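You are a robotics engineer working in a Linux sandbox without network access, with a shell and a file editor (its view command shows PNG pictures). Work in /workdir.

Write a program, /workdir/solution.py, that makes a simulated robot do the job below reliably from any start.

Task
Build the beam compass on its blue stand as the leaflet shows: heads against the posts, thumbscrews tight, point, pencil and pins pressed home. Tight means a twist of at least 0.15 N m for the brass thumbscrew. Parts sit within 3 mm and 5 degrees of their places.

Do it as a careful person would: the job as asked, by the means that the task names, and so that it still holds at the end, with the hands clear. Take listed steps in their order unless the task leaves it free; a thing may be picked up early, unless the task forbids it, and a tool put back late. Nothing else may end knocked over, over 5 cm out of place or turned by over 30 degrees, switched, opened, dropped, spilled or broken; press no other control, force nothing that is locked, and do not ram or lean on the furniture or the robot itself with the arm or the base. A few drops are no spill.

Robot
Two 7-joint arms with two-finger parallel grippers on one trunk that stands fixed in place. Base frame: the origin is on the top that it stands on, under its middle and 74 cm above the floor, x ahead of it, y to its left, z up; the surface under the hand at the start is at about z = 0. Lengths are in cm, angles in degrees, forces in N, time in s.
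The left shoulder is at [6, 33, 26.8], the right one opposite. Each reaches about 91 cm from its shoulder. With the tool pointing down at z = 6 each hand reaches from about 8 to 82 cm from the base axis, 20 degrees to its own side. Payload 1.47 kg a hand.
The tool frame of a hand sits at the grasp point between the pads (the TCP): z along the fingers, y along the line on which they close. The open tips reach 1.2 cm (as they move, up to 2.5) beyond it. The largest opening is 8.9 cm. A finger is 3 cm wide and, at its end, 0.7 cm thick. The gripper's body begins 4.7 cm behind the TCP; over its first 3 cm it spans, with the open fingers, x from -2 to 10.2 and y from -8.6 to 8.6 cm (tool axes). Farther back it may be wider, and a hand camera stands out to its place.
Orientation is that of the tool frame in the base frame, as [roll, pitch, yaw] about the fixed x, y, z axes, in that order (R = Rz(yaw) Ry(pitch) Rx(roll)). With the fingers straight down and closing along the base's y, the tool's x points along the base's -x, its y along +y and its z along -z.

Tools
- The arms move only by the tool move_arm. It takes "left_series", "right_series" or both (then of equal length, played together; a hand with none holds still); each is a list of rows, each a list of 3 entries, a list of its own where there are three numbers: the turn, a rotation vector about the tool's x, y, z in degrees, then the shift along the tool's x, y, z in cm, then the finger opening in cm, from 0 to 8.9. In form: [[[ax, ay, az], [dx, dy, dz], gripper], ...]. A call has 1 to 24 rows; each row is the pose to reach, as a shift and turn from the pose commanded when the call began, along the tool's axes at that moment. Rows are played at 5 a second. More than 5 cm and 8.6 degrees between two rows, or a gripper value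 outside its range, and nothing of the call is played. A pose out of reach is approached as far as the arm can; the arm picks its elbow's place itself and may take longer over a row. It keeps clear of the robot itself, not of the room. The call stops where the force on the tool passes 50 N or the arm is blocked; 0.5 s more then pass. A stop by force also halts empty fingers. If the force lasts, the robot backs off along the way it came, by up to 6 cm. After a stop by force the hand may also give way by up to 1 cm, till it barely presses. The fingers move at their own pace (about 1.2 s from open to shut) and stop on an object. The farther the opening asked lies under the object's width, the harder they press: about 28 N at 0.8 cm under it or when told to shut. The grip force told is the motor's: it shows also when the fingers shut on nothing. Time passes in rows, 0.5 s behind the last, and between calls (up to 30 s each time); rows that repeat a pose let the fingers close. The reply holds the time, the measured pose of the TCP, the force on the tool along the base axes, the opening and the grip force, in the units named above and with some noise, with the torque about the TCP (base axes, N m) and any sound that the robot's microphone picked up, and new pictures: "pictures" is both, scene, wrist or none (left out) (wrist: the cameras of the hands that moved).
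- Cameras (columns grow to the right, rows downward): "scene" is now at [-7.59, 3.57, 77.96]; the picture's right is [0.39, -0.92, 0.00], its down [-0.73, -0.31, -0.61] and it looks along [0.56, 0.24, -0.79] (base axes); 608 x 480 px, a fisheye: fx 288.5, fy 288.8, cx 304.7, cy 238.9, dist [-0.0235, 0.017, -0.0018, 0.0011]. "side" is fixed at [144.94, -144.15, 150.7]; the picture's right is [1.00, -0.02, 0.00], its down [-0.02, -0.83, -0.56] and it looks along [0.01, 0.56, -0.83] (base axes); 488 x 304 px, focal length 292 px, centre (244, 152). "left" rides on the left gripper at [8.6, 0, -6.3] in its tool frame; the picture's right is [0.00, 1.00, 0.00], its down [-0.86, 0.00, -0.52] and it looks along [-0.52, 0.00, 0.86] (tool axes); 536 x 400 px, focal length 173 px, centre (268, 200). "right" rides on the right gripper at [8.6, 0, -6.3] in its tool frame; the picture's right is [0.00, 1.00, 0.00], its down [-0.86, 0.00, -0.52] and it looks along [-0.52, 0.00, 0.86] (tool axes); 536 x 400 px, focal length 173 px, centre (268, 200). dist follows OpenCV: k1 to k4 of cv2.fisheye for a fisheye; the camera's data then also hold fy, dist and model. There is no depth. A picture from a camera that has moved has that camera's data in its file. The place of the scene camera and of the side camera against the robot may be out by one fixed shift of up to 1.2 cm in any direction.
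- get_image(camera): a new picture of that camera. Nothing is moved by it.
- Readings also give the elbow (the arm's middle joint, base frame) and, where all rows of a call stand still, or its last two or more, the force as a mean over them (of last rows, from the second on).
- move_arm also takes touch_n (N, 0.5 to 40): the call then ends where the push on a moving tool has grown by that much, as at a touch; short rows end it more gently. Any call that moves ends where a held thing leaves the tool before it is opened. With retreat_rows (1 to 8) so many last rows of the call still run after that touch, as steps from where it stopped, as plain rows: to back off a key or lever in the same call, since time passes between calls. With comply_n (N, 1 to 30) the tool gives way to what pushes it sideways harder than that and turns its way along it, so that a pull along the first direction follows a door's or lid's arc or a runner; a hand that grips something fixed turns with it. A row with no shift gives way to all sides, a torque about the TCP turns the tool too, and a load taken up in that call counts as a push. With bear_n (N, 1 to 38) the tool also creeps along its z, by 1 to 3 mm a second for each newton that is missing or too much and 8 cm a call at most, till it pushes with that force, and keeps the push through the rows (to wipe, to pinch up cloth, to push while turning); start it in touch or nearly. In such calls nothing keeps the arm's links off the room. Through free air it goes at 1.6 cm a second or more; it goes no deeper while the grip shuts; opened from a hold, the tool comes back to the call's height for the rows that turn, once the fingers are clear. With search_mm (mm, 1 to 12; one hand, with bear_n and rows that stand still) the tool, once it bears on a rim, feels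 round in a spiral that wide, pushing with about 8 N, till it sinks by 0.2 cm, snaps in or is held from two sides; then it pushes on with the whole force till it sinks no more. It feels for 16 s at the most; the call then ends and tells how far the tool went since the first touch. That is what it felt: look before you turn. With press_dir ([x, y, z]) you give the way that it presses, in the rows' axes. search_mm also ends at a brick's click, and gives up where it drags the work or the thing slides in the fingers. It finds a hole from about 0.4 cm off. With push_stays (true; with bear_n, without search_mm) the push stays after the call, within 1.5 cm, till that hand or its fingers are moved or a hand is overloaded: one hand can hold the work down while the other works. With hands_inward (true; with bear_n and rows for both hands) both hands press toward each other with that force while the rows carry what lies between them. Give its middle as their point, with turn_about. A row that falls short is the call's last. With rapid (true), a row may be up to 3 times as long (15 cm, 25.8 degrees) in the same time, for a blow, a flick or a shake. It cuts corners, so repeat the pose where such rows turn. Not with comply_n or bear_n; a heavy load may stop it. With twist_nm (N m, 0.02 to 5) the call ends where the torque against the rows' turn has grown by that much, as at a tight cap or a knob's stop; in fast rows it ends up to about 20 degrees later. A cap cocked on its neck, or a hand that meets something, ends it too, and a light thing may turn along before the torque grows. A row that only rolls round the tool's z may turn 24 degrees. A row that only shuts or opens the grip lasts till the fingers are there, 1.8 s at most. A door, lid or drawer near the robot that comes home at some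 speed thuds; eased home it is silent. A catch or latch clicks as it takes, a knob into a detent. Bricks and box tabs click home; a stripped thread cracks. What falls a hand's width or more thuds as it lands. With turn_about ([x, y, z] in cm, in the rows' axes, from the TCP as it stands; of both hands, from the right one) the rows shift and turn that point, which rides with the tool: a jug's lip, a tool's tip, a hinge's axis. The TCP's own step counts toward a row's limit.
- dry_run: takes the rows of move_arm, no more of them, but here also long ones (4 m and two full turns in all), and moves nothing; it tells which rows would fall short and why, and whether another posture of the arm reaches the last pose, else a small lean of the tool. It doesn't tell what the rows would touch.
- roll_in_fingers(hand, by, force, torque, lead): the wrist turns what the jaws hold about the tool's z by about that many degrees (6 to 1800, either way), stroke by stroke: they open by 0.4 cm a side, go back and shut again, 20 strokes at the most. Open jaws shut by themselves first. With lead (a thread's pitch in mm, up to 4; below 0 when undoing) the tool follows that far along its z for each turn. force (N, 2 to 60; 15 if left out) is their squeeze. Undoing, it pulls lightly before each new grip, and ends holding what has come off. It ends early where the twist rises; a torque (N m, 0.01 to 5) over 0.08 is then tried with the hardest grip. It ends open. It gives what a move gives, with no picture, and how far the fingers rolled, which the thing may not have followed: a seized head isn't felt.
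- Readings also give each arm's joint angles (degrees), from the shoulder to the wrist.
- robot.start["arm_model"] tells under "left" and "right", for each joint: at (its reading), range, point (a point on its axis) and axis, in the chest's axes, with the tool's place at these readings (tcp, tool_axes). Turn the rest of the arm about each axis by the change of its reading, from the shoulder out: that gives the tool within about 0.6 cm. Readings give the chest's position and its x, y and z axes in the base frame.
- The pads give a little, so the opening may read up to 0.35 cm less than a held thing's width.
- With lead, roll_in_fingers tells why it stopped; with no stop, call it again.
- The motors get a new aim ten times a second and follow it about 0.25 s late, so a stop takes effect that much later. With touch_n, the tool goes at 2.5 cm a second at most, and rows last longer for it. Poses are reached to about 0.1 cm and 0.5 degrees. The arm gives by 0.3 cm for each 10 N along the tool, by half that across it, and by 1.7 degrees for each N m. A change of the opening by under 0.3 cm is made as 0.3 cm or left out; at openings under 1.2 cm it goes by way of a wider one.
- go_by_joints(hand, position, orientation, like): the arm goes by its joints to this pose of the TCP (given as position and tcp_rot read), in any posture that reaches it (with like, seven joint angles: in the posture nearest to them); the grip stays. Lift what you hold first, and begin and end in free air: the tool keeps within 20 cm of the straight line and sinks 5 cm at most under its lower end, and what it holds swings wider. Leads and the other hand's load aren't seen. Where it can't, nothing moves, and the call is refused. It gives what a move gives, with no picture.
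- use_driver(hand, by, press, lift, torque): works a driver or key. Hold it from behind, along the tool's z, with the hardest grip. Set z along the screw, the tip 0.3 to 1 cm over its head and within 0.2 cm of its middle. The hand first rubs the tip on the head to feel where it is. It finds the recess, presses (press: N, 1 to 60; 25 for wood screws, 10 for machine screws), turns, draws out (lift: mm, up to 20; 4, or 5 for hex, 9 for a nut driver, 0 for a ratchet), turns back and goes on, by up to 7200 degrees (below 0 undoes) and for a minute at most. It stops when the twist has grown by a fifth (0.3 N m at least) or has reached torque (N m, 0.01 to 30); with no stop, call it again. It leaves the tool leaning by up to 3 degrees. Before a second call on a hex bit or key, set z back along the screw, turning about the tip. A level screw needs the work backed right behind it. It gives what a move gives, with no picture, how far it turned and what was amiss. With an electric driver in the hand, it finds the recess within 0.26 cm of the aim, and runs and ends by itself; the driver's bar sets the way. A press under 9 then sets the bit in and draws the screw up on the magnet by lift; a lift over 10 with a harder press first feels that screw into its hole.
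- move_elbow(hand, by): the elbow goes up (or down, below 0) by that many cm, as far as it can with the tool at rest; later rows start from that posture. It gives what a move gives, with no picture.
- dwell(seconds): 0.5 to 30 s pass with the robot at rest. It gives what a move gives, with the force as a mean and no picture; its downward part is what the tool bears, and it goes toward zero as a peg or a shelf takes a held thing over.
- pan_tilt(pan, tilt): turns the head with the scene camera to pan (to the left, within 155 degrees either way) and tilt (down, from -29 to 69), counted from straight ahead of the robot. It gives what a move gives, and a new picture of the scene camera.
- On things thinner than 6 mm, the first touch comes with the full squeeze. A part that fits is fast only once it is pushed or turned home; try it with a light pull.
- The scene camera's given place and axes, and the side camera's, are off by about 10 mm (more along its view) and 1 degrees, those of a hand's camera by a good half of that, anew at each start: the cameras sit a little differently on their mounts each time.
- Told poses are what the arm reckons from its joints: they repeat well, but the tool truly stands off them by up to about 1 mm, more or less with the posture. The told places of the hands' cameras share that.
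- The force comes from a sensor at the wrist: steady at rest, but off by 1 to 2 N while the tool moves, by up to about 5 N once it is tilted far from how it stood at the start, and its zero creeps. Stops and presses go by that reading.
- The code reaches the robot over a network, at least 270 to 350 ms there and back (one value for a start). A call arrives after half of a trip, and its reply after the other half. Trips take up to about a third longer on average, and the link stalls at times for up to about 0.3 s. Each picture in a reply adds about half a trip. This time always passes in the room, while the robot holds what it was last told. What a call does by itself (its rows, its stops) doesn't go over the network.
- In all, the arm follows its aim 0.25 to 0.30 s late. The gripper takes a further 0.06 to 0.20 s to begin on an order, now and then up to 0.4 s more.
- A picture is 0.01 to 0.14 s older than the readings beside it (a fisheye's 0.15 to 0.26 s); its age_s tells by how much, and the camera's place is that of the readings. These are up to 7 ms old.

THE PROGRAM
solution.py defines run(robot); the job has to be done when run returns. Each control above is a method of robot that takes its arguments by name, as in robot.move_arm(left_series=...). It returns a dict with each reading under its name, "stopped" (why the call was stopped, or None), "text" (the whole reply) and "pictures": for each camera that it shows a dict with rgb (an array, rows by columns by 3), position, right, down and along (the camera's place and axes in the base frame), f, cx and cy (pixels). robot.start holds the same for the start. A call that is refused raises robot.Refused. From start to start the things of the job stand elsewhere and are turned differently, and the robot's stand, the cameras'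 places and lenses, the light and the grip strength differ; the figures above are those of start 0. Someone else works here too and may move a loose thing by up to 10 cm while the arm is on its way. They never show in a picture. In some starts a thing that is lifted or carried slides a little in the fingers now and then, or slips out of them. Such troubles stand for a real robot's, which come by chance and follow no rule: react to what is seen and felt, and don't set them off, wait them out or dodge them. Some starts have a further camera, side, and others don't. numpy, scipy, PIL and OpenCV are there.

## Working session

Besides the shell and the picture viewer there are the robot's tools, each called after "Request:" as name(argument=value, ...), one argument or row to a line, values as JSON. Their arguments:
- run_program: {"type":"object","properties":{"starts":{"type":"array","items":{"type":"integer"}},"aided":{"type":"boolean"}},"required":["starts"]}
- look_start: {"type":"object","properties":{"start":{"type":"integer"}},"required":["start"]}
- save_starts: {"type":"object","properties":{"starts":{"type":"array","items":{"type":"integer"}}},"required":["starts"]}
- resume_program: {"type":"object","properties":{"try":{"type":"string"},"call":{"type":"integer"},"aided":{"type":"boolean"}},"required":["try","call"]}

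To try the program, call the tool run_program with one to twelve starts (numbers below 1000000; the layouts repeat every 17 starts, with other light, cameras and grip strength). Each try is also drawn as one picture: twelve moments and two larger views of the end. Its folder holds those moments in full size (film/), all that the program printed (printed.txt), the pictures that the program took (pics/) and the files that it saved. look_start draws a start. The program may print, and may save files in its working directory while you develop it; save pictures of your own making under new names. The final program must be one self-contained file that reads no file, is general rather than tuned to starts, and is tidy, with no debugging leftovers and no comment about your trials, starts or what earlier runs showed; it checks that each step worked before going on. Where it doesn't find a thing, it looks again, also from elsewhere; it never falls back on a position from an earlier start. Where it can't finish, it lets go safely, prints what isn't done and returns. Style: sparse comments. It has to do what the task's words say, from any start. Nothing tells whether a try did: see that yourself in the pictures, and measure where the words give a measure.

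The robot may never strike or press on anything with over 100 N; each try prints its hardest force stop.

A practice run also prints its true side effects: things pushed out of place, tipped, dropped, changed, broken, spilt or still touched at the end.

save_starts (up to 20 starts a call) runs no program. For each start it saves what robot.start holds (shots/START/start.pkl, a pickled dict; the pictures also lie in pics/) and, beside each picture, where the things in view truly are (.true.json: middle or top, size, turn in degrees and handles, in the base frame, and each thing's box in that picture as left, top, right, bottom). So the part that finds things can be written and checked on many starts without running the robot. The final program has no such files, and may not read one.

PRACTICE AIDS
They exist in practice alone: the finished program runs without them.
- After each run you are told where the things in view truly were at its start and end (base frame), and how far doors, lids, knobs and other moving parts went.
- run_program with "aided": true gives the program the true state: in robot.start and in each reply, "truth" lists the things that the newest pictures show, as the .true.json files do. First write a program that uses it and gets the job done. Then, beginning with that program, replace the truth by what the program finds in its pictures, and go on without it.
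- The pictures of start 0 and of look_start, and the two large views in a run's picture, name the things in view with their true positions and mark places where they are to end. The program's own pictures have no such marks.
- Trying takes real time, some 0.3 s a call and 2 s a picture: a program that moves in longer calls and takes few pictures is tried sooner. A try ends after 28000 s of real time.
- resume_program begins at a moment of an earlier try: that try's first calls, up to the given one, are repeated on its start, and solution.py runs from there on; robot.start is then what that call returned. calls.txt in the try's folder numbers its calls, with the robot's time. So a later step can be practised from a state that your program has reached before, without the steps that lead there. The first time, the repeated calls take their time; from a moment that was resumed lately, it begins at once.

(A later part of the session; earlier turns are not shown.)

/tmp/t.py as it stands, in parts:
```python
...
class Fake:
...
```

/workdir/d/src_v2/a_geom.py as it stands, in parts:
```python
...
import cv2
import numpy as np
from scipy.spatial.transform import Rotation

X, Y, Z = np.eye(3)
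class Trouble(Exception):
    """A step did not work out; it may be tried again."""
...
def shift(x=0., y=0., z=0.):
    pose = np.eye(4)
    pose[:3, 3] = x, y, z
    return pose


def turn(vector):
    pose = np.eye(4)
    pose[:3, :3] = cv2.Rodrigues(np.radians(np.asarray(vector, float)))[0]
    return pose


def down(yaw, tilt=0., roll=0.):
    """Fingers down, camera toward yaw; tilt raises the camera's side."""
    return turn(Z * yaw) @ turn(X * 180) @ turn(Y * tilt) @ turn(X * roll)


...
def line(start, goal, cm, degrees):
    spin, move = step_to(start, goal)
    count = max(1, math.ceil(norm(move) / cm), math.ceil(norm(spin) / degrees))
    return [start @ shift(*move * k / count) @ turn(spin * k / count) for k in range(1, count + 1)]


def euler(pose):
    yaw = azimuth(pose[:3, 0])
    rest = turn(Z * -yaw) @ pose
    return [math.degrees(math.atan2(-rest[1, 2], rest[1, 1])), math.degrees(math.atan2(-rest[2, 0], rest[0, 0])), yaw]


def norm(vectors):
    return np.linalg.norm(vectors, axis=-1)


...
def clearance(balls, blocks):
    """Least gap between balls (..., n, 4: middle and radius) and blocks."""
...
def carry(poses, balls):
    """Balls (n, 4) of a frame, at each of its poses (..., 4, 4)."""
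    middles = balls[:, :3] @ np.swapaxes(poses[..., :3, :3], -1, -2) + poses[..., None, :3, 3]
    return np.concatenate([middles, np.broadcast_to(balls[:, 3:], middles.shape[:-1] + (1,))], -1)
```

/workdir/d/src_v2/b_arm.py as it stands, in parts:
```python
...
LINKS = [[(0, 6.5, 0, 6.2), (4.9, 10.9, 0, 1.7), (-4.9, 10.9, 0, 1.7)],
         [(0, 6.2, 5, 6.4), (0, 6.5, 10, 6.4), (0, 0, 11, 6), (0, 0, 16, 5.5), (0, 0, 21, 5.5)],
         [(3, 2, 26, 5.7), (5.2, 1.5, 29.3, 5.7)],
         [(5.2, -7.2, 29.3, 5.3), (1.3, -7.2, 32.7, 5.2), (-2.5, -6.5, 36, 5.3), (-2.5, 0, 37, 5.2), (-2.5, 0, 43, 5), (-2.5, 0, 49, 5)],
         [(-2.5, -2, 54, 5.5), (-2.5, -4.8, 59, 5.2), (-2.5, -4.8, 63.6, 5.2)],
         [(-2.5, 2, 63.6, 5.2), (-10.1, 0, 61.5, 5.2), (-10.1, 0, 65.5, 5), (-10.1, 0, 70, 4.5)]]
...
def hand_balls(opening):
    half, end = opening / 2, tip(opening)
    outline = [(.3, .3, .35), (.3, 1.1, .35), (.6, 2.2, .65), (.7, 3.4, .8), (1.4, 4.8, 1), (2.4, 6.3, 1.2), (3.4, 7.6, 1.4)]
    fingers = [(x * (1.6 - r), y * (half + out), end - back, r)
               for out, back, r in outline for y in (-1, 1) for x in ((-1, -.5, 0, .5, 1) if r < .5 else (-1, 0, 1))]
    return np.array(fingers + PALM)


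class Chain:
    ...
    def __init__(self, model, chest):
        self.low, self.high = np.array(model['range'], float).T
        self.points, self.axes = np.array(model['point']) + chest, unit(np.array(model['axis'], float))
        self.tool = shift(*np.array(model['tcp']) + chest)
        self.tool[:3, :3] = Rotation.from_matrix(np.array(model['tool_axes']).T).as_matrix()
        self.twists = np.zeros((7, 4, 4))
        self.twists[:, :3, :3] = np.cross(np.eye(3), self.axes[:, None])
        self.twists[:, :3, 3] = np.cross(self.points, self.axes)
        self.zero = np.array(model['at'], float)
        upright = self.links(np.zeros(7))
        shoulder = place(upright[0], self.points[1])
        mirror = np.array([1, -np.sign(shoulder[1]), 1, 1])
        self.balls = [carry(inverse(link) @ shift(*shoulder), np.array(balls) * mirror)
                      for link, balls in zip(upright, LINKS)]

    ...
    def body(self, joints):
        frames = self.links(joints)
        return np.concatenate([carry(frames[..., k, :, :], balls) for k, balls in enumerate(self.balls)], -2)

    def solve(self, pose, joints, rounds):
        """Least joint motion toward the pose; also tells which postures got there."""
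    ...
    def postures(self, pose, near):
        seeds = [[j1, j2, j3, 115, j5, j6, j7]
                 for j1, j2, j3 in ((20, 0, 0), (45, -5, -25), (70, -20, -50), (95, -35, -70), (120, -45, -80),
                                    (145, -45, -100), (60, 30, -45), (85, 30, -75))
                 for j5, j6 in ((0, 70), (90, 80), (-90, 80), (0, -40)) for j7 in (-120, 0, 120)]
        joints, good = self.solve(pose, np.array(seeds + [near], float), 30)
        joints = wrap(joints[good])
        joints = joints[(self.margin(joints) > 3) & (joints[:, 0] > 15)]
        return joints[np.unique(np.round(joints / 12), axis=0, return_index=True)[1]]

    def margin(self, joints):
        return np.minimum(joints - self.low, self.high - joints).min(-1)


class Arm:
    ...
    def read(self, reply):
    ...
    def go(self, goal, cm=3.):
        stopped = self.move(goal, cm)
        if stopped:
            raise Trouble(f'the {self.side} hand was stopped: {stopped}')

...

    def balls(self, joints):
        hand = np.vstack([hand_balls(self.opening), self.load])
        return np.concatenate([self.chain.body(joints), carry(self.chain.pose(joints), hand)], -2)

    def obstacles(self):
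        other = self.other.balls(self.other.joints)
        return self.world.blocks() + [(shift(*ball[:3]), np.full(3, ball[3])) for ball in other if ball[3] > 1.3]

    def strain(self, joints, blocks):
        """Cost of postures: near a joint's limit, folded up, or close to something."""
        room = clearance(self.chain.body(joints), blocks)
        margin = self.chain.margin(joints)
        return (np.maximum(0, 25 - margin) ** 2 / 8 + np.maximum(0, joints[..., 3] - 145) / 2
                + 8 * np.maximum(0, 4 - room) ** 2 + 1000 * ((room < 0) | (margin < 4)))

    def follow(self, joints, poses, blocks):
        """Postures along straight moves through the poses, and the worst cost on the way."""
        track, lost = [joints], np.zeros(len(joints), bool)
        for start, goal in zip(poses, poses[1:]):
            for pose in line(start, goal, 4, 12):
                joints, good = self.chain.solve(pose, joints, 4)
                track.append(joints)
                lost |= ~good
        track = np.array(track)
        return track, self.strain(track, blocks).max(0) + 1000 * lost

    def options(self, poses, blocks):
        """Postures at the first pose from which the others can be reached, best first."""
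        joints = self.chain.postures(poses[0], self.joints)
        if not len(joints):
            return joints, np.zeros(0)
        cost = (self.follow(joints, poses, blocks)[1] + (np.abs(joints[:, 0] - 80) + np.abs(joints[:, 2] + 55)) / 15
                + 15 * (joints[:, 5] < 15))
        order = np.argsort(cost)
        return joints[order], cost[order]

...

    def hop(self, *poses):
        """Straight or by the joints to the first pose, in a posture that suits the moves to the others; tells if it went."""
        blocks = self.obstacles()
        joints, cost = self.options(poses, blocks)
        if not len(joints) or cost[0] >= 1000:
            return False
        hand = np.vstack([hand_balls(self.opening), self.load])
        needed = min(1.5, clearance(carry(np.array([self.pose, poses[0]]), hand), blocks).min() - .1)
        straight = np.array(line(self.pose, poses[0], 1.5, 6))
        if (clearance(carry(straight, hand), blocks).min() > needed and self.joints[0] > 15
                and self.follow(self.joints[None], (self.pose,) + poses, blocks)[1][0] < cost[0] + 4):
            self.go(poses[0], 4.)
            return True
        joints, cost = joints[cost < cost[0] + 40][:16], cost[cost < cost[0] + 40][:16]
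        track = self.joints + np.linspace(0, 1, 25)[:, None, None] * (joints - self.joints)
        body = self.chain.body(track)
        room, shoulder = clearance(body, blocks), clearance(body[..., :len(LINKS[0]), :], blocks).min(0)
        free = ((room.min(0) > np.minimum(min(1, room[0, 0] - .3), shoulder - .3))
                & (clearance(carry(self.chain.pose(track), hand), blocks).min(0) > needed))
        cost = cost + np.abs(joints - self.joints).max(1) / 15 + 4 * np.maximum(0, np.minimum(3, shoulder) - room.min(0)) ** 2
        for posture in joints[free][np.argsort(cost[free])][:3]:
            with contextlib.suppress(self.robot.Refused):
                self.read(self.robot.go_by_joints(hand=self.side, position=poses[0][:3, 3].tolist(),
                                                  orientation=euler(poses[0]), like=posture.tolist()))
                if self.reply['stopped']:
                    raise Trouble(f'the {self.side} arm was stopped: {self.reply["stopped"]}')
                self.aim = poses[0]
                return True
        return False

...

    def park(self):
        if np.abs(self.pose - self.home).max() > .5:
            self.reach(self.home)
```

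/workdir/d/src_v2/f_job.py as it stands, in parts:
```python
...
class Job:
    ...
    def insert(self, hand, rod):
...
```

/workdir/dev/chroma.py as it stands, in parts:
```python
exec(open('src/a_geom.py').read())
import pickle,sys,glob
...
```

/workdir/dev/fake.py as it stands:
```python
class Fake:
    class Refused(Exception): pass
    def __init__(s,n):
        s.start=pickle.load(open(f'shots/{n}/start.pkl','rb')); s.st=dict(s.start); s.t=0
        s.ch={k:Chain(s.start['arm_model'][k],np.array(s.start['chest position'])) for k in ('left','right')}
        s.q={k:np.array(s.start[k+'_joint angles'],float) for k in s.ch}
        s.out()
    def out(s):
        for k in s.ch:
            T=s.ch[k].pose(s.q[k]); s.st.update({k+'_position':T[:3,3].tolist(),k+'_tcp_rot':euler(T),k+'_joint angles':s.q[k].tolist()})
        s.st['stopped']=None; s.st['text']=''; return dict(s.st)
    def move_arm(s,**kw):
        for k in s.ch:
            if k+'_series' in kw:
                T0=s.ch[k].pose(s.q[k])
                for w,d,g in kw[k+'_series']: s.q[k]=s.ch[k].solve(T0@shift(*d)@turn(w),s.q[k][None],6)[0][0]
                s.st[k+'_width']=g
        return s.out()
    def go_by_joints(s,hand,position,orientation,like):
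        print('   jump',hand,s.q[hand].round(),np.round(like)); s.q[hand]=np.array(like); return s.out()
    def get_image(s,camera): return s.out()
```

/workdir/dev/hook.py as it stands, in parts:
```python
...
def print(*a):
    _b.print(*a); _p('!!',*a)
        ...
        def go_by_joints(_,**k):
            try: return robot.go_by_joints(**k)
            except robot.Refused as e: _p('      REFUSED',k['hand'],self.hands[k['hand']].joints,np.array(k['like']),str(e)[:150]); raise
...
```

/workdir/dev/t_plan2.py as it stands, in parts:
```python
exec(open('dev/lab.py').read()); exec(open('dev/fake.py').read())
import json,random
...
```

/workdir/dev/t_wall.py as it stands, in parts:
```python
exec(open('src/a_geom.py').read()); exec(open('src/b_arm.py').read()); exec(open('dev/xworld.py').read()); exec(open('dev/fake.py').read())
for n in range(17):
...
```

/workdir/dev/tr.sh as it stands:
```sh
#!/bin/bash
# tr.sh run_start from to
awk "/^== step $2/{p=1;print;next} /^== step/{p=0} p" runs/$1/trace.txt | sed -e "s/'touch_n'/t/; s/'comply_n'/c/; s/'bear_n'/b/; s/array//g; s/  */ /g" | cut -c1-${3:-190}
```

```bash
cd /workdir; python3 - <<'E'
s=open('src/a_geom.py').read()
s=s.replace("import numpy as np\nfrom scipy.spatial","import numpy as np\nfrom scipy.sparse.csgraph import dijkstra\nfrom scipy.spatial")
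s=s.replace('''def down(yaw''','''def about(point, vector):
    return shift(*point) @ turn(vector) @ shift(*-point)


def down(yaw''')
open('src/a_geom.py','w').write(s)

s=open('src/b_arm.py').read()
s=s.replace('''        self.low, self.high = np.array(model['range'], float).T
''','''        self.low, self.high = np.array(model['range'], float).T
        self.low[5] = 0  # the wrist always bends the same way
''')
s=s.replace('''((0, 70), (90, 80), (-90, 80), (0, -40)) for''','''((0, 70), (90, 80), (-90, 80), (0, 130)) for''')
s=s.replace('''        cost = (self.follow(joints, poses, blocks)[1] + (np.abs(joints[:, 0] - 80) + np.abs(joints[:, 2] + 55)) / 15
                + 15 * (joints[:, 5] < 15))
''','''        cost = self.follow(joints, poses, blocks) + (np.abs(joints[:, 0] - 80) + np.abs(joints[:, 2] + 55)) / 15
''')
s=s.replace('''        """Postures along straight moves through the poses, and the worst cost on the way."""''','''        """The worst cost on the way of straight moves through the poses, for each posture at the first."""''')
s=s.replace('''        track = np.array(track)
        return track, self.strain(track, blocks).max(0) + 1000 * lost''','''        return self.strain(np.array(track), blocks).max(0) + 1000 * lost''')
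s=s.replace('''    def balls(self, joints):
        hand = np.vstack([hand_balls(self.opening), self.load])
        return np.concatenate([self.chain.body(joints), carry(self.chain.pose(joints), hand)], -2)

    def obstacles(self):
        other = self.other.balls(self.other.joints)
''','''    def balls(self, poses):
        return carry(poses, np.vstack([hand_balls(self.opening), self.load]))

    def obstacles(self):
        other = np.vstack([self.other.chain.body(self.other.joints), self.other.balls(self.other.pose)])
''')
old=s[s.index("    def hop("):s.index("    def park(")]
new='''    def risk(self, start, end, blocks):
        """Cost of the direct way between two postures for what it passes closely."""
        track = np.linspace(start, end, int(np.abs(end - start).max() / 3) + 3)
        cost = 0
        for balls in (self.chain.body(track), self.balls(self.chain.pose(track))):
            room = clearance(balls, blocks)
            ends = min(room[0], room[-1])
            cost += 4 * max(0, min(3, ends) - room.min()) ** 2 + 1000 * (room.min() < min(1.5, ends - .2))
        return cost

    def route(self, goals, costs, blocks):
        """Postures that lead clear of everything to the best of the goals."""
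        ends = np.vstack([self.joints, goals])
        raised = [self.chain.solve(shift(z=rise) @ self.chain.pose(joints), joints[None], 6)[0][0]
                  for joints in ends for rise in (6, 15)]
        stops = np.array(raised + [(80, -15, -65, j4, -15, 65, j7) for j4 in (105, 130) for j7 in (-120, 0, 120)])
        room = np.minimum(clearance(self.chain.body(stops), blocks), clearance(self.balls(self.chain.pose(stops)), blocks))
        nodes = np.vstack([ends, stops[(room > 2) & (self.chain.margin(stops) > 4)]])
        lengths, checked = 2 + np.abs(nodes[:, None] - nodes).max(-1) / 15, set()
        while True:
            totals, before = dijkstra(lengths, indices=0, return_predecessors=True)
            way = [1 + np.argmin(totals[1:len(ends)] + costs)]
            if totals[way[0]] >= 1000:
                raise Trouble(f'the {self.side} arm finds no free way')
            while way[0]:
                way.insert(0, before[way[0]])
            fresh = set(zip(way, way[1:])) - checked
            if not fresh:
                return nodes[way[1:]]
            for a, b in fresh:
                lengths[a, b] += self.risk(nodes[a], nodes[b], blocks)
            checked |= fresh

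    def swing(self, posture, pose=None):
        """By the joints, in steps so short that the robot has no reason to leave the direct way."""
        path = self.chain.pose(np.linspace(self.joints, posture, 21))
        places = path[:, :3, 3]
        if (norm(places - np.linspace(places[0], places[-1], 21)).max() > 13
                or places[[0, -1], 2].min() - places[:, 2].min() > 3):
            self.swing((self.joints + posture) / 2)
            return self.swing(posture, pose)
        pose = path[-1] if pose is None else pose
        self.read(self.robot.go_by_joints(hand=self.side, position=pose[:3, 3].tolist(), orientation=euler(pose),
                                          like=posture.tolist()))
        if self.reply['stopped']:
            raise Trouble(f'the {self.side} arm was stopped: {self.reply["stopped"]}')
        if np.abs(self.joints - posture).max() > 20:
            raise Trouble(f'the {self.side} arm has taken another posture')
        self.aim = pose

    def reach(self, *poses):
        """Through free air to the first pose, in a posture that suits the moves to the others."""
        blocks = self.obstacles()
        goals, costs = self.options(poses, blocks)
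        if not len(goals) or costs[0] >= 1000:
            raise Trouble(f'the {self.side} arm does not reach there')
        straight = np.array([self.pose] + line(self.pose, poses[0], 1.5, 6))
        room = clearance(self.balls(straight), blocks)
        if (len(straight) < 9 and self.joints[0] > 30 and room.min() > min(1.5, room[[0, -1]].min() - .1)
                and self.follow(self.joints[None], (self.pose,) + poses, blocks)[0] < costs[0]):
            return self.go(poses[0])
        count = min(8, (costs < costs[0] + 40).sum())
        *stops, goal = self.route(goals[:count], costs[:count], blocks)
        for posture in stops:
            self.swing(posture)
        self.swing(goal, poses[0])

'''
s=s.replace(old,new)
open('src/b_arm.py','w').write(s)
E
sed -n '/def options/,/def effort/p' src/b_arm.py; grep -n "\.balls(" src/*.py dev/lab.py | cut -c1-150
```

```text
    def options(self, poses, blocks):
        """Postures at the first pose from which the others can be reached, best first."""
        joints = self.chain.postures(poses[0], self.joints)
        if not len(joints):
            return joints, np.zeros(0)
        cost = self.follow(joints, poses, blocks) + (np.abs(joints[:, 0] - 80) + np.abs(joints[:, 2] + 55)) / 15
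        order = np.argsort(cost)
        return joints[order], cost[order]

    def effort(self, *poses):
src/b_arm.py:165:        other = np.vstack([self.other.chain.body(self.other.joints), self.other.balls(self.other.pose)])
src/b_arm.py:201:        for balls in (self.chain.body(track), self.balls(self.chain.pose(track))):
src/b_arm.py:213:        room = np.minimum(clearance(self.chain.body(stops), blocks), clearance(self.balls(self.chain.pose(stops)), blocks))
src/b_arm.py:254:        room = clearance(self.balls(straight), blocks)
src/e_hand.py:181:        self.load = carry(inverse(part.grip), part.shape.balls())
```

```bash
cd /workdir; python3 - <<'E'
s=open('src/b_arm.py').read()
old=s[s.index("    def risk("):s.index("    def route(")]
new='''    def risk(self, track, blocks):
        """Cost of a run of postures for what it passes closely; near its ends, no more room is asked than they have."""
        poses, cost = self.chain.pose(track), 0
        gone = np.cumsum(norm(np.diff(poses[:, :3, 3], axis=0, prepend=poses[:1, :3, 3])))
        for balls in (self.chain.body(track), self.balls(poses)):
            room = clearance(balls, blocks)
            due = np.minimum(room[0] + gone / 10, room[-1] + (gone[-1] - gone) / 10)
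            cost += 4 * (np.minimum(3, due) - room).max().clip(0) ** 2 + 1000 * (room < np.minimum(1.2, due - .3)).any()
        return cost

'''
s=s.replace(old,new)
s=s.replace("lengths[a, b] += self.risk(nodes[a], nodes[b], blocks)","lengths[a, b] += self.risk(np.linspace(nodes[a], nodes[b], int(5 * lengths[a, b]) - 6), blocks)")
s=s.replace("poses, blocks)[0] < costs[0]):","poses, blocks)[0] < costs[0] + 2):")
s=s.replace('''            for a, b in fresh:
                lengths[a, b] += self.risk(np.linspace(nodes[a], nodes[b], int(5 * lengths[a, b]) - 6), blocks)
''','''            for a, b in fresh:
                lengths[a, b] += self.risk(np.linspace(nodes[a], nodes[b], 3 + int(spans[a, b] / 3)), blocks)
''')
s=s.replace('''        lengths, checked = 2 + np.abs(nodes[:, None] - nodes).max(-1) / 15, set()
''','''        spans = np.abs(nodes[:, None] - nodes).max(-1)
        lengths, checked = 2 + spans / 15, set()
''')
open('src/b_arm.py','w').write(s)
E
(python3 dev/t_plan2.py 0 1 2 3 4 5 6 7 8 > d/p1.txt 2>&1 &) ; python3 dev/t_plan2.py 9 10 11 12 13 14 15 16 > d/p2.txt 2>&1; sleep 20; grep -h "None\|Error\|Trouble" d/p1.txt d/p2.txt; grep -c . d/p1.txt d/p2.txt; grep "^11 \|^3 " d/p2.txt d/p1.txt | cut -c1-190
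```

```text
0 the right pin          0.7s None
    raise Trouble(f'the {self.side} arm finds no free way')
Trouble: the left arm finds no free way
9 the left thumbscrew    0.3s None
    raise Trouble(f'the {self.side} arm finds no free way')
Trouble: the right arm finds no free way
d/p1.txt:38
d/p2.txt:27
```

```bash
cd /workdir; cat > dev/t_r1.py <<'E'
import sys; sys.path.insert(0,'dev')
from lab import *
for n in range(17):
    f=Fake(n); job=Job(f)
    for h in job.hands.values():
        bl=h.obstacles()
        print(n,h.side,h.pose[:3,3],h.joints,'body %.1f hand %.1f'%(clearance(h.chain.body(h.joints),bl),clearance(h.balls(h.pose),bl)),end=' ')
        try: h.park(); 
        except Trouble as e:
            g,c=h.options((h.home,),bl); print('FAIL',c[:3],g[0],clearance(h.chain.body(g[:3]),bl))
E
python3 dev/t_r1.py | cut -c1-250 | head -50
```

```text
0 left [49.53 44.55 29.17] [  63.    55.7 -111.9  108.1   50.4   96.7  125.6] body 0.4 hand 9.2    jump left [  63.   56. -112.  108.   50.   97.  126.] [ 55.   9. -77. 120.  12.  88.  71.]
   jump left [ 55.   9. -77. 120.  12.  88.  71.] [ 47. -39. -43. 132. -26.  79.  16.]
0 right [ 43.43 -32.99  29.28] [  56.8  -31.4  -45.4  125.5  -22.3   78.5 -159.4] body 5.1 hand 19.0    jump right [  57.  -31.  -45.  126.  -22.   78. -159.] [ 79. -67. -53. 129. -48. 101.  39.]
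1 left [39.28 36.18 29.67] [  67.   -52.7  -48.6  129.3  -36.6   91.4 -148.4] body -1.4 hand 17.6    jump left [  67.  -53.  -49.  129.  -37.   91. -148.] [ 47. -39. -43. 132. -26.  79.  16.]
1 right [ 43.37 -33.03  29.61] [  77.1  -46.4  -55.1  123.3  -36.4   88.1 -146.1] body 6.5 hand 19.3    jump right [  77.  -46.  -55.  123.  -36.   88. -146.] [ 78. -66. -53. 129. -48. 100.  39.]
2 left [44.55 48.68 30.44] [-11.9 -12.5  -9.3 117.4  -2.   74.9 159.6] body -2.0 hand 5.1    jump left [-12. -12.  -9. 117.  -2.  75. 160.] [ 47. -39. -43. 132. -26.  79.  16.]
2 right [39.04  2.75 36.72] [  42.9    2.3    4.5   91.4   -0.2   86.3 -132.6] body 3.9 hand 18.2    jump right [  43.    2.    4.   91.   -0.   86. -133.] [ 78. -66. -53. 129. -48. 100.  39.]
3 left [38.02 26.32 28.71] [  63.6  -40.8  -38.9  133.5  -24.5   81.2 -143.9] body 3.3 hand 16.4    jump left [  64.  -41.  -39.  134.  -24.   81. -144.] [ 47. -39. -43. 132. -26.  79.  16.]
3 right [50.32 -9.68 26.1 ] [   6.     5.2   22.7  105.7   -2.1   69.5 -150.6] body 0.0 hand 15.8    jump right [   6.    5.   23.  106.   -2.   70. -151.] [ 42. -30. -15. 117. -25.  85. -56.]
   jump right [ 42. -30. -15. 117. -25.  85. -56.] [ 78. -66. -53. 129. -48. 100.  39.]
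4 left [39.89 31.74 26.92] [  45.4  -34.   -35.   134.9  -19.4   74.9 -159.5] body 4.1 hand 16.6    jump left [  45.  -34.  -35.  135.  -19.   75. -160.] [ 47. -39. -43. 132. -26.  79.  16.]
4 right [45.99 -5.16 26.37] [  27.5    2.2    7.5  108.5   -0.3   69.3 -144.9] body 2.4 hand 16.1    jump right [  28.    2.    8.  108.   -0.   69. -145.] [ 78. -66. -53. 129. -48. 100.  39.]
5 left [39.43 30.07 33.09] [  66.5  -42.9  -41.9  124.7  -27.1   89.9 -146.7] body 2.2 hand 12.3    jump left [  66.  -43.  -42.  125.  -27.   90. -147.] [ 47. -39. -43. 132. -26.  79.  16.]
5 right [46.24  0.31 36.18] [  30.9    9.7    9.9   83.2   -1.7   87.2 -139.2] body 2.7 hand 20.0    jump right [  31.   10.   10.   83.   -2.   87. -139.] [ 55. -28. -22. 106. -25.  94. -50.]
   jump right [ 55. -28. -22. 106. -25.  94. -50.] [ 78. -66. -53. 129. -48. 100.  39.]
6 left [34.43 30.92 36.8 ] [  54.8  -46.   -30.   125.   -21.3   96.5 -149.6] body 2.9 hand 19.3    jump left [  55.  -46.  -30.  125.  -21.   96. -150.] [ 47. -39. -43. 132. -25.  79.  16.]
6 right [ 66.52 -33.02  21.61] [ -37.8   38.4   54.5   81.   -31.4   76.5 -162. ] body -4.4 hand 12.1    jump right [ -38.   38.   54.   81.  -31.   76. -162.] [ 20. -14.   1. 105. -40.  88. -62.]
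   jump right [ 20. -14.   1. 105. -40.  88. -62.] [ 78. -66. -53. 129. -48. 100.  39.]
7 left [39.   24.83 34.2 ] [  82.6  -45.6  -44.7  121.6  -30.4   93.8 -134.3] body 1.9 hand 15.9    jump left [  83.  -46.  -45.  122.  -30.   94. -134.] [ 44. -37. -41. 132. -24.  78.  14.]
7 right [38.09 -9.06 28.65] [  48.9  -15.3  -10.8  122.9   -3.    72.2 -140.7] body 4.4 hand 16.4    jump right [  49.  -15.  -11.  123.   -3.   72. -141.] [ 79. -67. -53. 128. -48. 101.  39.]
8 left [35.6  29.58 33.58] [  56.6  -45.1  -32.5  129.4  -22.3   90.8 -148. ] body 2.8 hand 17.5    jump left [  57.  -45.  -32.  129.  -22.   91. -148.] [ 47. -39. -43. 132. -26.  79.  16.]
8 right [45.95 -5.71 34.81] [  30.7    1.2    3.8   95.9   -0.1   83.  -145.6] body 2.7 hand 20.0    jump right [  31.    1.    4.   96.   -0.   83. -146.] [ 79. -67. -53. 129. -48. 101.  39.]
9 left [48.63 34.34 26.28] [  73.5  -26.5  -64.8  120.2  -24.9   73.3 -161.2] body 6.2 hand 16.0    jump left [  74.  -26.  -65.  120.  -25.   73. -161.] [ 47. -39. -43. 132. -26.  79.  16.]
9 right [ 43.37 -33.01  26.29] [  80.8  -52.   -58.7  127.5  -42.4   87.1 -141.9] body 6.8 hand 16.0    jump right [  81.  -52.  -59.  128.  -42.   87. -142.] [ 78. -66. -53. 129. -48. 100.  39.]
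10 left [34.49 34.86 34.94] [  72.4  -61.5  -39.3  126.2  -35.1  105.5 -139.5] body -2.8 hand 18.9    jump left [  72.  -62.  -39.  126.  -35.  106. -140.] [ 47. -39. -43. 132. -26.  79.  16.]
10 right [ 66.54 -32.98  21.54] [ -40.    40.8   59.    80.7  -35.    77.9 -160.3] body -4.5 hand 12.0    jump right [ -40.   41.   59.   81.  -35.   78. -160.] [ 19. -13.   3. 105. -41.  89. -61.]
   jump right [ 19. -13.   3. 105. -41.  89. -61.] [ 78. -66. -53. 129. -48. 100.  39.]
11 left [43.62 30.84 28.94] [  83.6  -49.4  -56.7  123.6  -39.4   89.2 -140.5] body -0.4 hand 18.6    jump left [  84.  -49.  -57.  124.  -39.   89. -140.] [ 47. -39. -43. 132. -26.  79.  16.]
11 right [ 44.55 -12.56  28.58] [  44.7   -8.4  -15.6  116.2   -2.4   72.  -150. ] body 4.0 hand 18.3    jump right [  45.   -8.  -16.  116.   -2.   72. -150.] [ 78. -66. -53. 129. -48. 100.  39.]
12 left [38.35 25.93 34.62] [  85.6  -50.5  -44.8  121.5  -33.3   97.8 -131.7] body 0.6 hand 17.5    jump left [  86.  -50.  -45.  122.  -33.   98. -132.] [ 47. -39. -43. 132. -25.  79.  16.]
12 right [37.9  -9.86 30.28] [  46.3  -16.7   -9.   121.5   -2.7   75.  -141.6] body 4.2 hand 17.1    jump right [  46.  -17.   -9.  122.   -3.   75. -142.] [ 78. -66. -53. 129. -48. 100.  39.]
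13 left [41.93 19.54 29.05] [  72.2  -26.6  -42.9  124.7  -18.2   76.2 -143. ] body 6.2 hand 17.6    jump left [  72.  -27.  -43.  125.  -18.   76. -143.] [ 47. -39. -43. 132. -26.  79.  16.]
13 right [ 43.26 -16.54  28.62] [  82.7  -23.1  -50.3  121.   -18.3   75.  -140.2] body 6.9 hand 18.3    jump right [  83.  -23.  -50.  121.  -18.   75. -140.] [ 79. -67. -53. 129. -48. 101.  39.]
14 left [39.85 35.46 30.25] [  34.4  -32.6  -30.   130.   -15.8   79.3 -168.6] body 3.1 hand 18.3    jump left [  34.  -33.  -30.  130.  -16.   79. -169.] [ 47. -39. -43. 132. -26.  79.  16.]
14 right [ 43.34 -32.98  30.24] [  83.7  -52.9  -55.7  121.6  -41.3   93.9 -141.1] body 6.9 hand 19.9    jump right [  84.  -53.  -56.  122.  -41.   94. -141.] [ 78. -66. -53. 129. -48. 100.  39.]
15 left [33.57 31.88 36.22] [  57.5  -50.1  -31.4  126.7  -23.9   98.3 -147.3] body 1.3 hand 18.5    jump left [  58.  -50.  -31.  127.  -24.   98. -147.] [ 47. -39. -43. 132. -26.  79.  16.]
15 right [ 66.54 -33.02  21.66] [ -36.2   37.    51.5   81.1  -29.1   75.7 -163.2] body -4.3 hand 12.1    jump right [ -36.   37.   52.   81.  -29.   76. -163.] [ 21. -15.  -1. 105. -39.  88. -62.]
   jump right [ 21. -15.  -1. 105. -39.  88. -62.] [ 78. -66. -53. 129. -48. 100.  39.]
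16 left [38.92 25.06 31.57] [  81.1  -46.8  -45.8  126.4  -31.7   90.2 -134.1] body 1.2 hand 16.6    jump left [  81.  -47.  -46.  126.  -32.   90. -134.] [ 47. -39. -43. 132. -26.  79.  16.]
16 right [ 37.85 -10.02  33.9 ] [  47.7  -17.   -10.   115.8   -2.9   80.9 -141.4] body 4.3 hand 19.2    jump right [  48.  -17.  -10.  116.   -3.   81. -141.] [ 79. -67. -53. 129. -48. 101.  39.]
```

```bash
cd /workdir; python3 - <<'E'
s=open('src/b_arm.py').read()
s=s.replace("for balls in (self.chain.body(track), self.balls(poses)):","for balls in (self.chain.body(track)[:, len(LINKS[0]):], self.balls(poses)):")
open('src/b_arm.py','w').write(s)
s=open('dev/fake.py').read()
s=s.replace("print('   jump',hand,s.q[hand].round(),np.round(like)); ","getattr(s,'loud',0) and print('   jump',hand,s.q[hand].round(),np.round(like)); ")
open('dev/fake.py','w').write(s)
E
(python3 dev/t_plan2.py 0 1 2 3 4 5 6 7 8 > d/p1.txt 2>&1 &) ; python3 dev/t_plan2.py 9 10 11 12 13 14 15 16 > d/p2.txt 2>&1; sleep 25; grep -h "None\|Error\|Trouble" d/p1.txt d/p2.txt; grep -c . d/p1.txt d/p2.txt; grep -h "^11 \|^3 " d/p2.txt d/p1.txt | cut -c1-190
```

```text
0 the right pin          0.6s None
4 the dark head          0.2s None
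5 the red head           0.2s None
6 the red head           0.2s None
6 the right thumbscrew   0.2s None
8 the red head           0.4s None
9 the left thumbscrew    0.3s None
10 the dark head          0.4s None
11 the red head           0.4s None
11 the right thumbscrew   0.3s None
11 the left pin           0.7s None
14 the right thumbscrew   0.3s None
d/p1.txt:81
d/p2.txt:72
11 the beam               0.5s (array([-180.,   -0.,  -90.]), 'put z', array([ 0.,  0., -1.]), 'x', array([ 0., -1.,  0.]), 'grip', array([0.  , 0.  , 2.84]))
11 the dark head          0.5s (array([-180.,   -0.,  -79.]), 'put z', array([ 0.,  0., -1.]), 'x', array([0., 1., 0.]), 'grip', array([ 1.25, -0.85,  2.71]))
11 the red head           0.4s None
11 the right thumbscrew   0.3s None
11 the left thumbscrew    2.5s (array([-180.,  -58., -158.]), 'put z', array([ 0.,  0., -1.]), 'x', array([ 1., -0.,  0.]), 'grip', array([-0.9 ,  0.  ,  5.24]))
11 the point              3.2s (array([-180.,   -0.,   -0.]), 'put z', array([ 0.,  0., -1.]), 'x', array([ 1., -0.,  0.]), 'grip', array([-0.45,  0.  ,  9.04]))
11 the pencil             3.1s (array([-180.,   -0.,   -0.]), 'put z', array([ 0.,  0., -1.]), 'x', array([-1.,  0.,  0.]), 'grip', array([0.45, 0.  , 9.04]))
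11 the right pin          0.8s (array([-180.,   -0.,  153.]), 'put z', array([ 0.,  1., -0.]), 'x', array([0., 0., 1.]), 'grip', array([2.1, 0. , 2.4]))
11 the left pin           0.7s None
3 the beam               0.5s (array([-180.,   -0.,   75.]), 'put z', array([ 0.,  0., -1.]), 'x', array([ 0., -1.,  0.]), 'grip', array([0.  , 0.  , 2.84]))
3 the dark head          0.5s (array([-180.,   -0., -159.]), 'put z', array([ 0.,  0., -1.]), 'x', array([0., 1., 0.]), 'grip', array([ 1.25, -0.85,  2.71]))
3 the red head           0.6s (array([-180.,   -0.,  -14.]), 'put z', array([ 0.,  0., -1.]), 'x', array([0., 1., 0.]), 'grip', array([1.25, 0.85, 2.71]))
3 the right thumbscrew   1.5s (array([-180.,  -16.,  -94.]), 'put z', array([ 0.,  1., -0.]), 'x', array([0., 0., 1.]), 'grip', array([1.59, 0.  , 4.55]))
3 the left thumbscrew    1.5s (array([-180.,  -16.,   16.]), 'put z', array([-0., -1., -0.]), 'x', array([-0., -0.,  1.]), 'grip', array([1.59, 0.  , 4.55]))
3 the point              3.1s (array([-180.,   -0.,   -0.]), 'put z', array([ 0.,  0., -1.]), 'x', array([ 1., -0.,  0.]), 'grip', array([-0.45,  0.  ,  9.04]))
3 the pencil             3.1s (array([-180.,   -0.,   -0.]), 'put z', array([ 0.,  0., -1.]), 'x', array([ 1., -0.,  0.]), 'grip', array([-0.45,  0.  ,  9.04]))
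3 the right pin          0.8s (array([180.,  -0., -47.]), 'put z', array([ 0.,  1., -0.]), 'x', array([0., 0., 1.]), 'grip', array([2.1, 0. , 2.4]))
3 the left pin           0.9s (array([-180.,   -0.,   37.]), 'put z', array([-0.5 , -0.87, -0.  ]), 'x', array([-0., -0.,  1.]), 'grip', array([2.1, 0. , 2.4]))
```

```bash
cd /workdir; grep -H "plan .*None" runs/032_start*/trace.txt | cut -c1-120; grep -h -A1 "plan .*None" runs/032_start{5,6,10}/trace.txt | cut -c1-220; cat dev/t_plan3.py | head -30
```

```text
runs/032_start11/trace.txt:   plan the red head 0.4s None
runs/032_start3/trace.txt:   plan the left pin 0.6s None
runs/032_start3/trace.txt:   plan the left pin 0.6s None
runs/032_start4/trace.txt:   plan the dark head 0.2s None
runs/032_start4/trace.txt:   plan the dark head 0.4s None
runs/032_start4/trace.txt:   plan the left thumbscrew 0.2s None
runs/032_start4/trace.txt:   plan the left thumbscrew 2.0s None
runs/032_start4/trace.txt:   plan the left thumbscrew 0.2s None
runs/032_start4/trace.txt:   plan the left thumbscrew 2.1s None
runs/032_start4/trace.txt:   plan the left thumbscrew 0.2s None
runs/032_start4/trace.txt:   plan the left thumbscrew 2.0s None
runs/032_start4/trace.txt:   plan the left thumbscrew 0.2s None
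runs/032_start4/trace.txt:   plan the left thumbscrew 2.2s None
runs/032_start4/trace.txt:   plan the left thumbscrew 0.2s None
runs/032_start4/trace.txt:   plan the left thumbscrew 2.1s None
runs/032_start4/trace.txt:   plan the left thumbscrew 0.3s None
runs/032_start4/trace.txt:   plan the left thumbscrew 2.1s None
runs/032_start4/trace.txt:   plan the left thumbscrew 0.3s None
runs/032_start4/trace.txt:   plan the left thumbscrew 2.1s None
runs/032_start5/trace.txt:   plan the red head 0.3s None
runs/032_start5/trace.txt:   plan the red head 0.4s None
runs/032_start6/trace.txt:   plan the red head 0.2s None
   plan the red head 0.3s None
   plan the red head 40.2s ('pick', array([36.21, 25.88,  4.02]), array([-179.91,    0.11,  109.15]), 'put z', array([ 0.,  0., -1.]), 'x', array([0.5 , 0.87, 0.  ]), 'grip', array([1.25, 0.  , 3.12]))
--
   plan the red head 0.4s None
   plan the red head 50.9s ('pick', array([38.78, 27.04,  4.03]), array([-179.7 ,    0.04,   60.35]), 'put z', array([ 0.,  0., -1.]), 'x', array([-0.5 , -0.87,  0.  ]), 'grip', array([1.25, 0.  , 3.12]))
--
   plan the red head 0.2s None
   plan the red head 31.8s ('pick', array([39.52, 20.29,  4.03]), array([179.43,   0.03, -73.58]), 'put z', array([ 0.,  0., -1.]), 'x', array([-0.5 , -0.87,  0.  ]), 'grip', array([1.25, 0.  , 3.12]))
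import sys; A=sys.argv; __name__='x'; exec(open('dev/t_plan2.py').read())
job=world_of(int(A[1])); w=job.world; p=w.parts[int(A[2])]; h=job.hands[p.side]
w.parts[0].pose=w.stand@shift(z=6.7)
print(v6(p.pose))
for width,grips,costs in p.grips(True):
  for spin in range(0,360,p.symmetry):
    at=p.pose@turn(Z*spin)@grips
    if at[0,2,2]>-.5: continue
    hand=np.vstack([hand_balls(width),hand_balls(width+SPARE)])
    for b in w.blocks([p]):
        c=clearance(carry(at,hand),[b])
        if c.min()<.3: print(spin,b[0][:3,3],b[1],c)
    print('effort',h.effort(shift(z=7)@at[0],at[0]))
```

```bash
cd /workdir; dev/tr.sh 032_start5 'slide_head the red' 200 | head -34; dev/tr.sh 032_start3 'press the left pin' 200 | grep -v shot | head -24
```

```text
== step slide_head the red head t=234 cpu 30 real 414
 shot 31 l t=251 slide_head>fetch>find>close_ups>look
 shot 32 l t=256 slide_head>fetch>find>close_ups>look
 sight 0.68 0.68 red [ 35.8 27.05 0.96 -0.14 -0.04 -70.85] m=0.68 [31, 32] err [0.11 0.07 0.07] tilt 0
 plan the red head 0.3s None
 plan the red head 40.2s ('pick', ([36.21, 25.88, 4.02]), ([-179.91, 0.11, 109.15]), 'put z', ([ 0., 0., -1.]), 'x', ([0.5 , 0.87, 0. ]), 'grip', ([1.25, 0. , 3.12]))
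 shot 33 l t=291 slide_head>fetch>pick
 confirm d=[-0.05 -0.04 0.01] red [ 35.76 27.02 0.92 0.16 0.01 -71.06] m=0.69 [33] err [0.07 0.04 0.02] tilt 0
 l pick {t: 5} off [ 0.08 0.05 -0.04] at [36.24 25.88 5. ] F [-0.1 -0.2 -0.2] w 4.15 
 l pick {t: 5} off [ 0.02 -0.04 0. ] at [36.18 25.79 4.04] F [-0.1 -0.3 -0.1] w 4.15 
 shot 34 l t=296 slide_head>fetch>pick
 confirm d=[0. 0.03 0.03] red [ 35.77 27.05 0.96 0.35 -0.09 -70.98] m=0.74 [33, 34] err [0.07 0.07 0.05] tilt 0
 l lay {t: 3} off [0.03 0. 0.03] at [38.8 27.1 5.27] F [-0.1 -0.2 -0.5] w 3.0 
 l lay {t: 3} off [ 0. -0.02 0.6 ] at [38.77 27.08 4.07] F [-0.1 -0.4 0.2] w 3.0 TOUCH 
 shot 35 l t=320 slide_head>fetch>find>close_ups>look
 shot 36 l t=324 slide_head>fetch>find>close_ups>look
 sight 0.70 0.70 red [ 39.38 28.13 0.95 -0.22 0.29 -119.65] m=0.70 [35, 36] err [0.07 0.04 0.05] tilt 0
 plan the red head 0.4s None
 plan the red head 50.9s ('pick', ([38.78, 27.04, 4.03]), ([-179.7 , 0.04, 60.35]), 'put z', ([ 0., 0., -1.]), 'x', ([-0.5 , -0.87, 0. ]), 'grip', ([1.25, 0. , 3.12]))
 shot 37 l t=361 slide_head>fetch>pick
 confirm d=[-0.03 -0.03 0.01] red [ 39.36 28.09 0.91 -0.09 -0.06 -119.92] m=0.81 [37] err [0.04 0.01 0.02] tilt 0
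 l pick {t: 5} off [-0.06 -0.03 0.01] at [38.68 26.98 5.04] F [-0.1 -0.3 -0.3] w 4.2 
 l pick {t: 5} off [-0.03 0.03 0.01] at [38.71 27.04 4.04] F [ 0. -0.1 -0.2] w 4.2 
 shot 38 l t=367 slide_head>fetch>pick
 confirm d=[ 0.01 0.01 -0.01] red [ 39.38 28.1 0.91 0.17 -0.18 -119.97] m=0.78 [37, 38] err [0.05 0.02 0.01] tilt 0
 l lay {t: 3} off [ 0. -0.03 0.04] at [38.77 27.07 5.38] F [-0.2 0. -0.4] w 3.0 
 l lay {t: 3} off [ 0.05 -0.03 0.51] at [38.82 27.07 4.07] F [ 0. -0.3 0.4] w 3.0 TOUCH 
 shot 39 l t=394 slide_head>fetch>find>close_ups>look
 shot 40 l t=397 slide_head>fetch>find>close_ups>look
 sight 0.74 0.74 0.31 red [38.21 25.97 0.94 0.11 0.15 60.12] m=0.74 [39, 40] err [0.04 0.06 0.04] tilt 0
 plan the red head 0.5s ('pick', ([38.11, 27.48, 3.62]), ([179.92, 0.16, -29.88]), 'put z', ([ 0.01, -0.01, -1. ]), 'x', ([ 0. , -1. , 0.01]), 'grip', ([1.25, 0.85, 2.71]))
 shot 41 l t=406 slide_head>fetch>pick
 confirm d=[-0.01 0.05 0.02] red [38.2 26.03 0.93 0.34 0.1 60.07] m=0.67 [41] err [0.03 0.1 0.03] tilt 0
 l pick {t: 5} off [-0.02 0. -0.01] at [38.08 27.52 4.64] F [-0.1 -0.1 -0.4] w 6.53 
== step press the left pin t=1257 cpu 62 real 2122
 sight 0.72 0.71 0.30 0.25 stop pin [ 49.35 35.35 1.57 29.61 -86.78 29.34] m=0.72 [95, 96] err [-0.01 -0.01 0.06] tilt 90
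 plan the left pin 0.6s None
 plan the left pin 17.1s ('pick', ([48.12, 34.97, 3.59]), ([-179.65, 0.05, -52.38]), 'put z', ([-0., -0., -1.]), 'x', ([ 0.5 , 0.87, -0. ]), 'grip', ([2.11, 0.45, 1.2 ]))
 confirm d=[-0.03 0.01 -0. ] stop pin [ 49.31 35.38 1.49 30.3 -86.55 30.06] m=0.66 [97] err [-0.04 0. -0.01] tilt 90
 l pick {t: 5} off [-0.01 -0. -0.04] at [48.07 34.97 4.55] F [ 0.6 -0.4 -0.9] w 3.4 
 l pick {t: 5} off [-0.02 0.01 -0.04] at [48.06 34.99 3.55] F [ 0.8 -0.2 -0.8] w 3.4 
 confirm d=[ 0.02 -0. -0. ] stop pin [ 49.33 35.37 1.49 29.78 -86.65 29.58] m=0.61 [97, 98] err [-0.03 -0. -0.02] tilt 90
 l lay {t: 3} off [-0.02 0.01 -0.03] at [38.61 21.59 4.79] F [ 0.3 -0.3 -1.1] w 2.2 
 l lay {t: 3} off [0.08 0. 0.46] at [38.7 21.59 3.51] F [ 0.5 -0.5 -0.8] w 2.2 TOUCH 
 sight 0.66 0.66 0.25 0.17 stop pin [ 37.98 22.58 1.57 109.64 -30.16 110.19] m=0.66 [99, 100] err [ 0.02 -0.08 0.07] tilt 90
 plan the left pin 0.6s None
 plan the left pin 18.3s ('pick', ([39.26, 21.81, 3.73]), ([-179.99, -0.28, -30.75]), 'put z', ([ 0., 0., -1.]), 'x', ([-0.5 , -0.87, 0. ]), 'grip', ([2.25, 0. , 1.5 ]))
 confirm d=[0. 0.02 0. ] stop pin [ 37.99 22.6 1.47 109.53 -30.16 110.23] m=0.63 [101] err [ 0.02 -0.06 -0.02] tilt 90
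 l pick {t: 5} off [-0.01 -0. 0.04] at [39.25 21.84 4.78] F [ 0.4 -0.2 -1. ] w 2.4 
 l pick {t: 5} off [-0.06 0.01 -0.01] at [39.2 21.85 3.73] F [ 0.7 -0.5 -0.8] w 2.4 
 confirm d=[0. 0. 0.] stop pin [ 37.99 22.59 1.47 109.74 -29.66 110.64] m=0.53 [101, 102] err [ 0.03 -0.06 -0.02] tilt 90
 l lay {t: 3} off [-0.03 -0.03 3.61] at [38.82 21.75 8.63] F [ 0.8 -0.1 -1.1] w 0.0 stopped in row 6 (left hand): the held thing left the tool; the commanded pose is now the measured one 
 sight 0.72 0.30 0.21 0.18 stop pin [ 39.39 22.96 1.52 47.53 -80.85 47.39] m=0.72 [103, 104] err [-0.04 0.01 0.01] tilt 90
 sight 0.73 0.73 0.33 0.21 stop pin [ 39.4 22.98 1.54 47.18 -80.71 47.2 ] m=0.73 [105, 106] err [-0.03 0.03 0.04] tilt 90
 plan the left pin 0.8s ('pick', ([38.23, 20.89, 3.58]), ([-180. , -0.03, -119.38]), 'put z', ([-0., -1., 0.]), 'x', ([0.01, 0. , 1. ]), 'grip', ([2.1, 0. , 2.4]))
 confirm d=[ 0.01 0.02 -0. ] stop pin [ 39.4 23. 1.48 47.65 -80.46 47.72] m=0.55 [107] err [-0.02 0.05 -0.02] tilt 90
 l pick {t: 5} off [-0.01 -0.01 0.02] at [38.24 20.89 4.6 ] F [ 0.6 -0.3 -1. ] w 2.4 
 l pick {t: 5} off [0.03 0.03 0.02] at [38.28 20.93 3.6 ] F [ 0.7 -0.3 -0.8] w 2.4 
```

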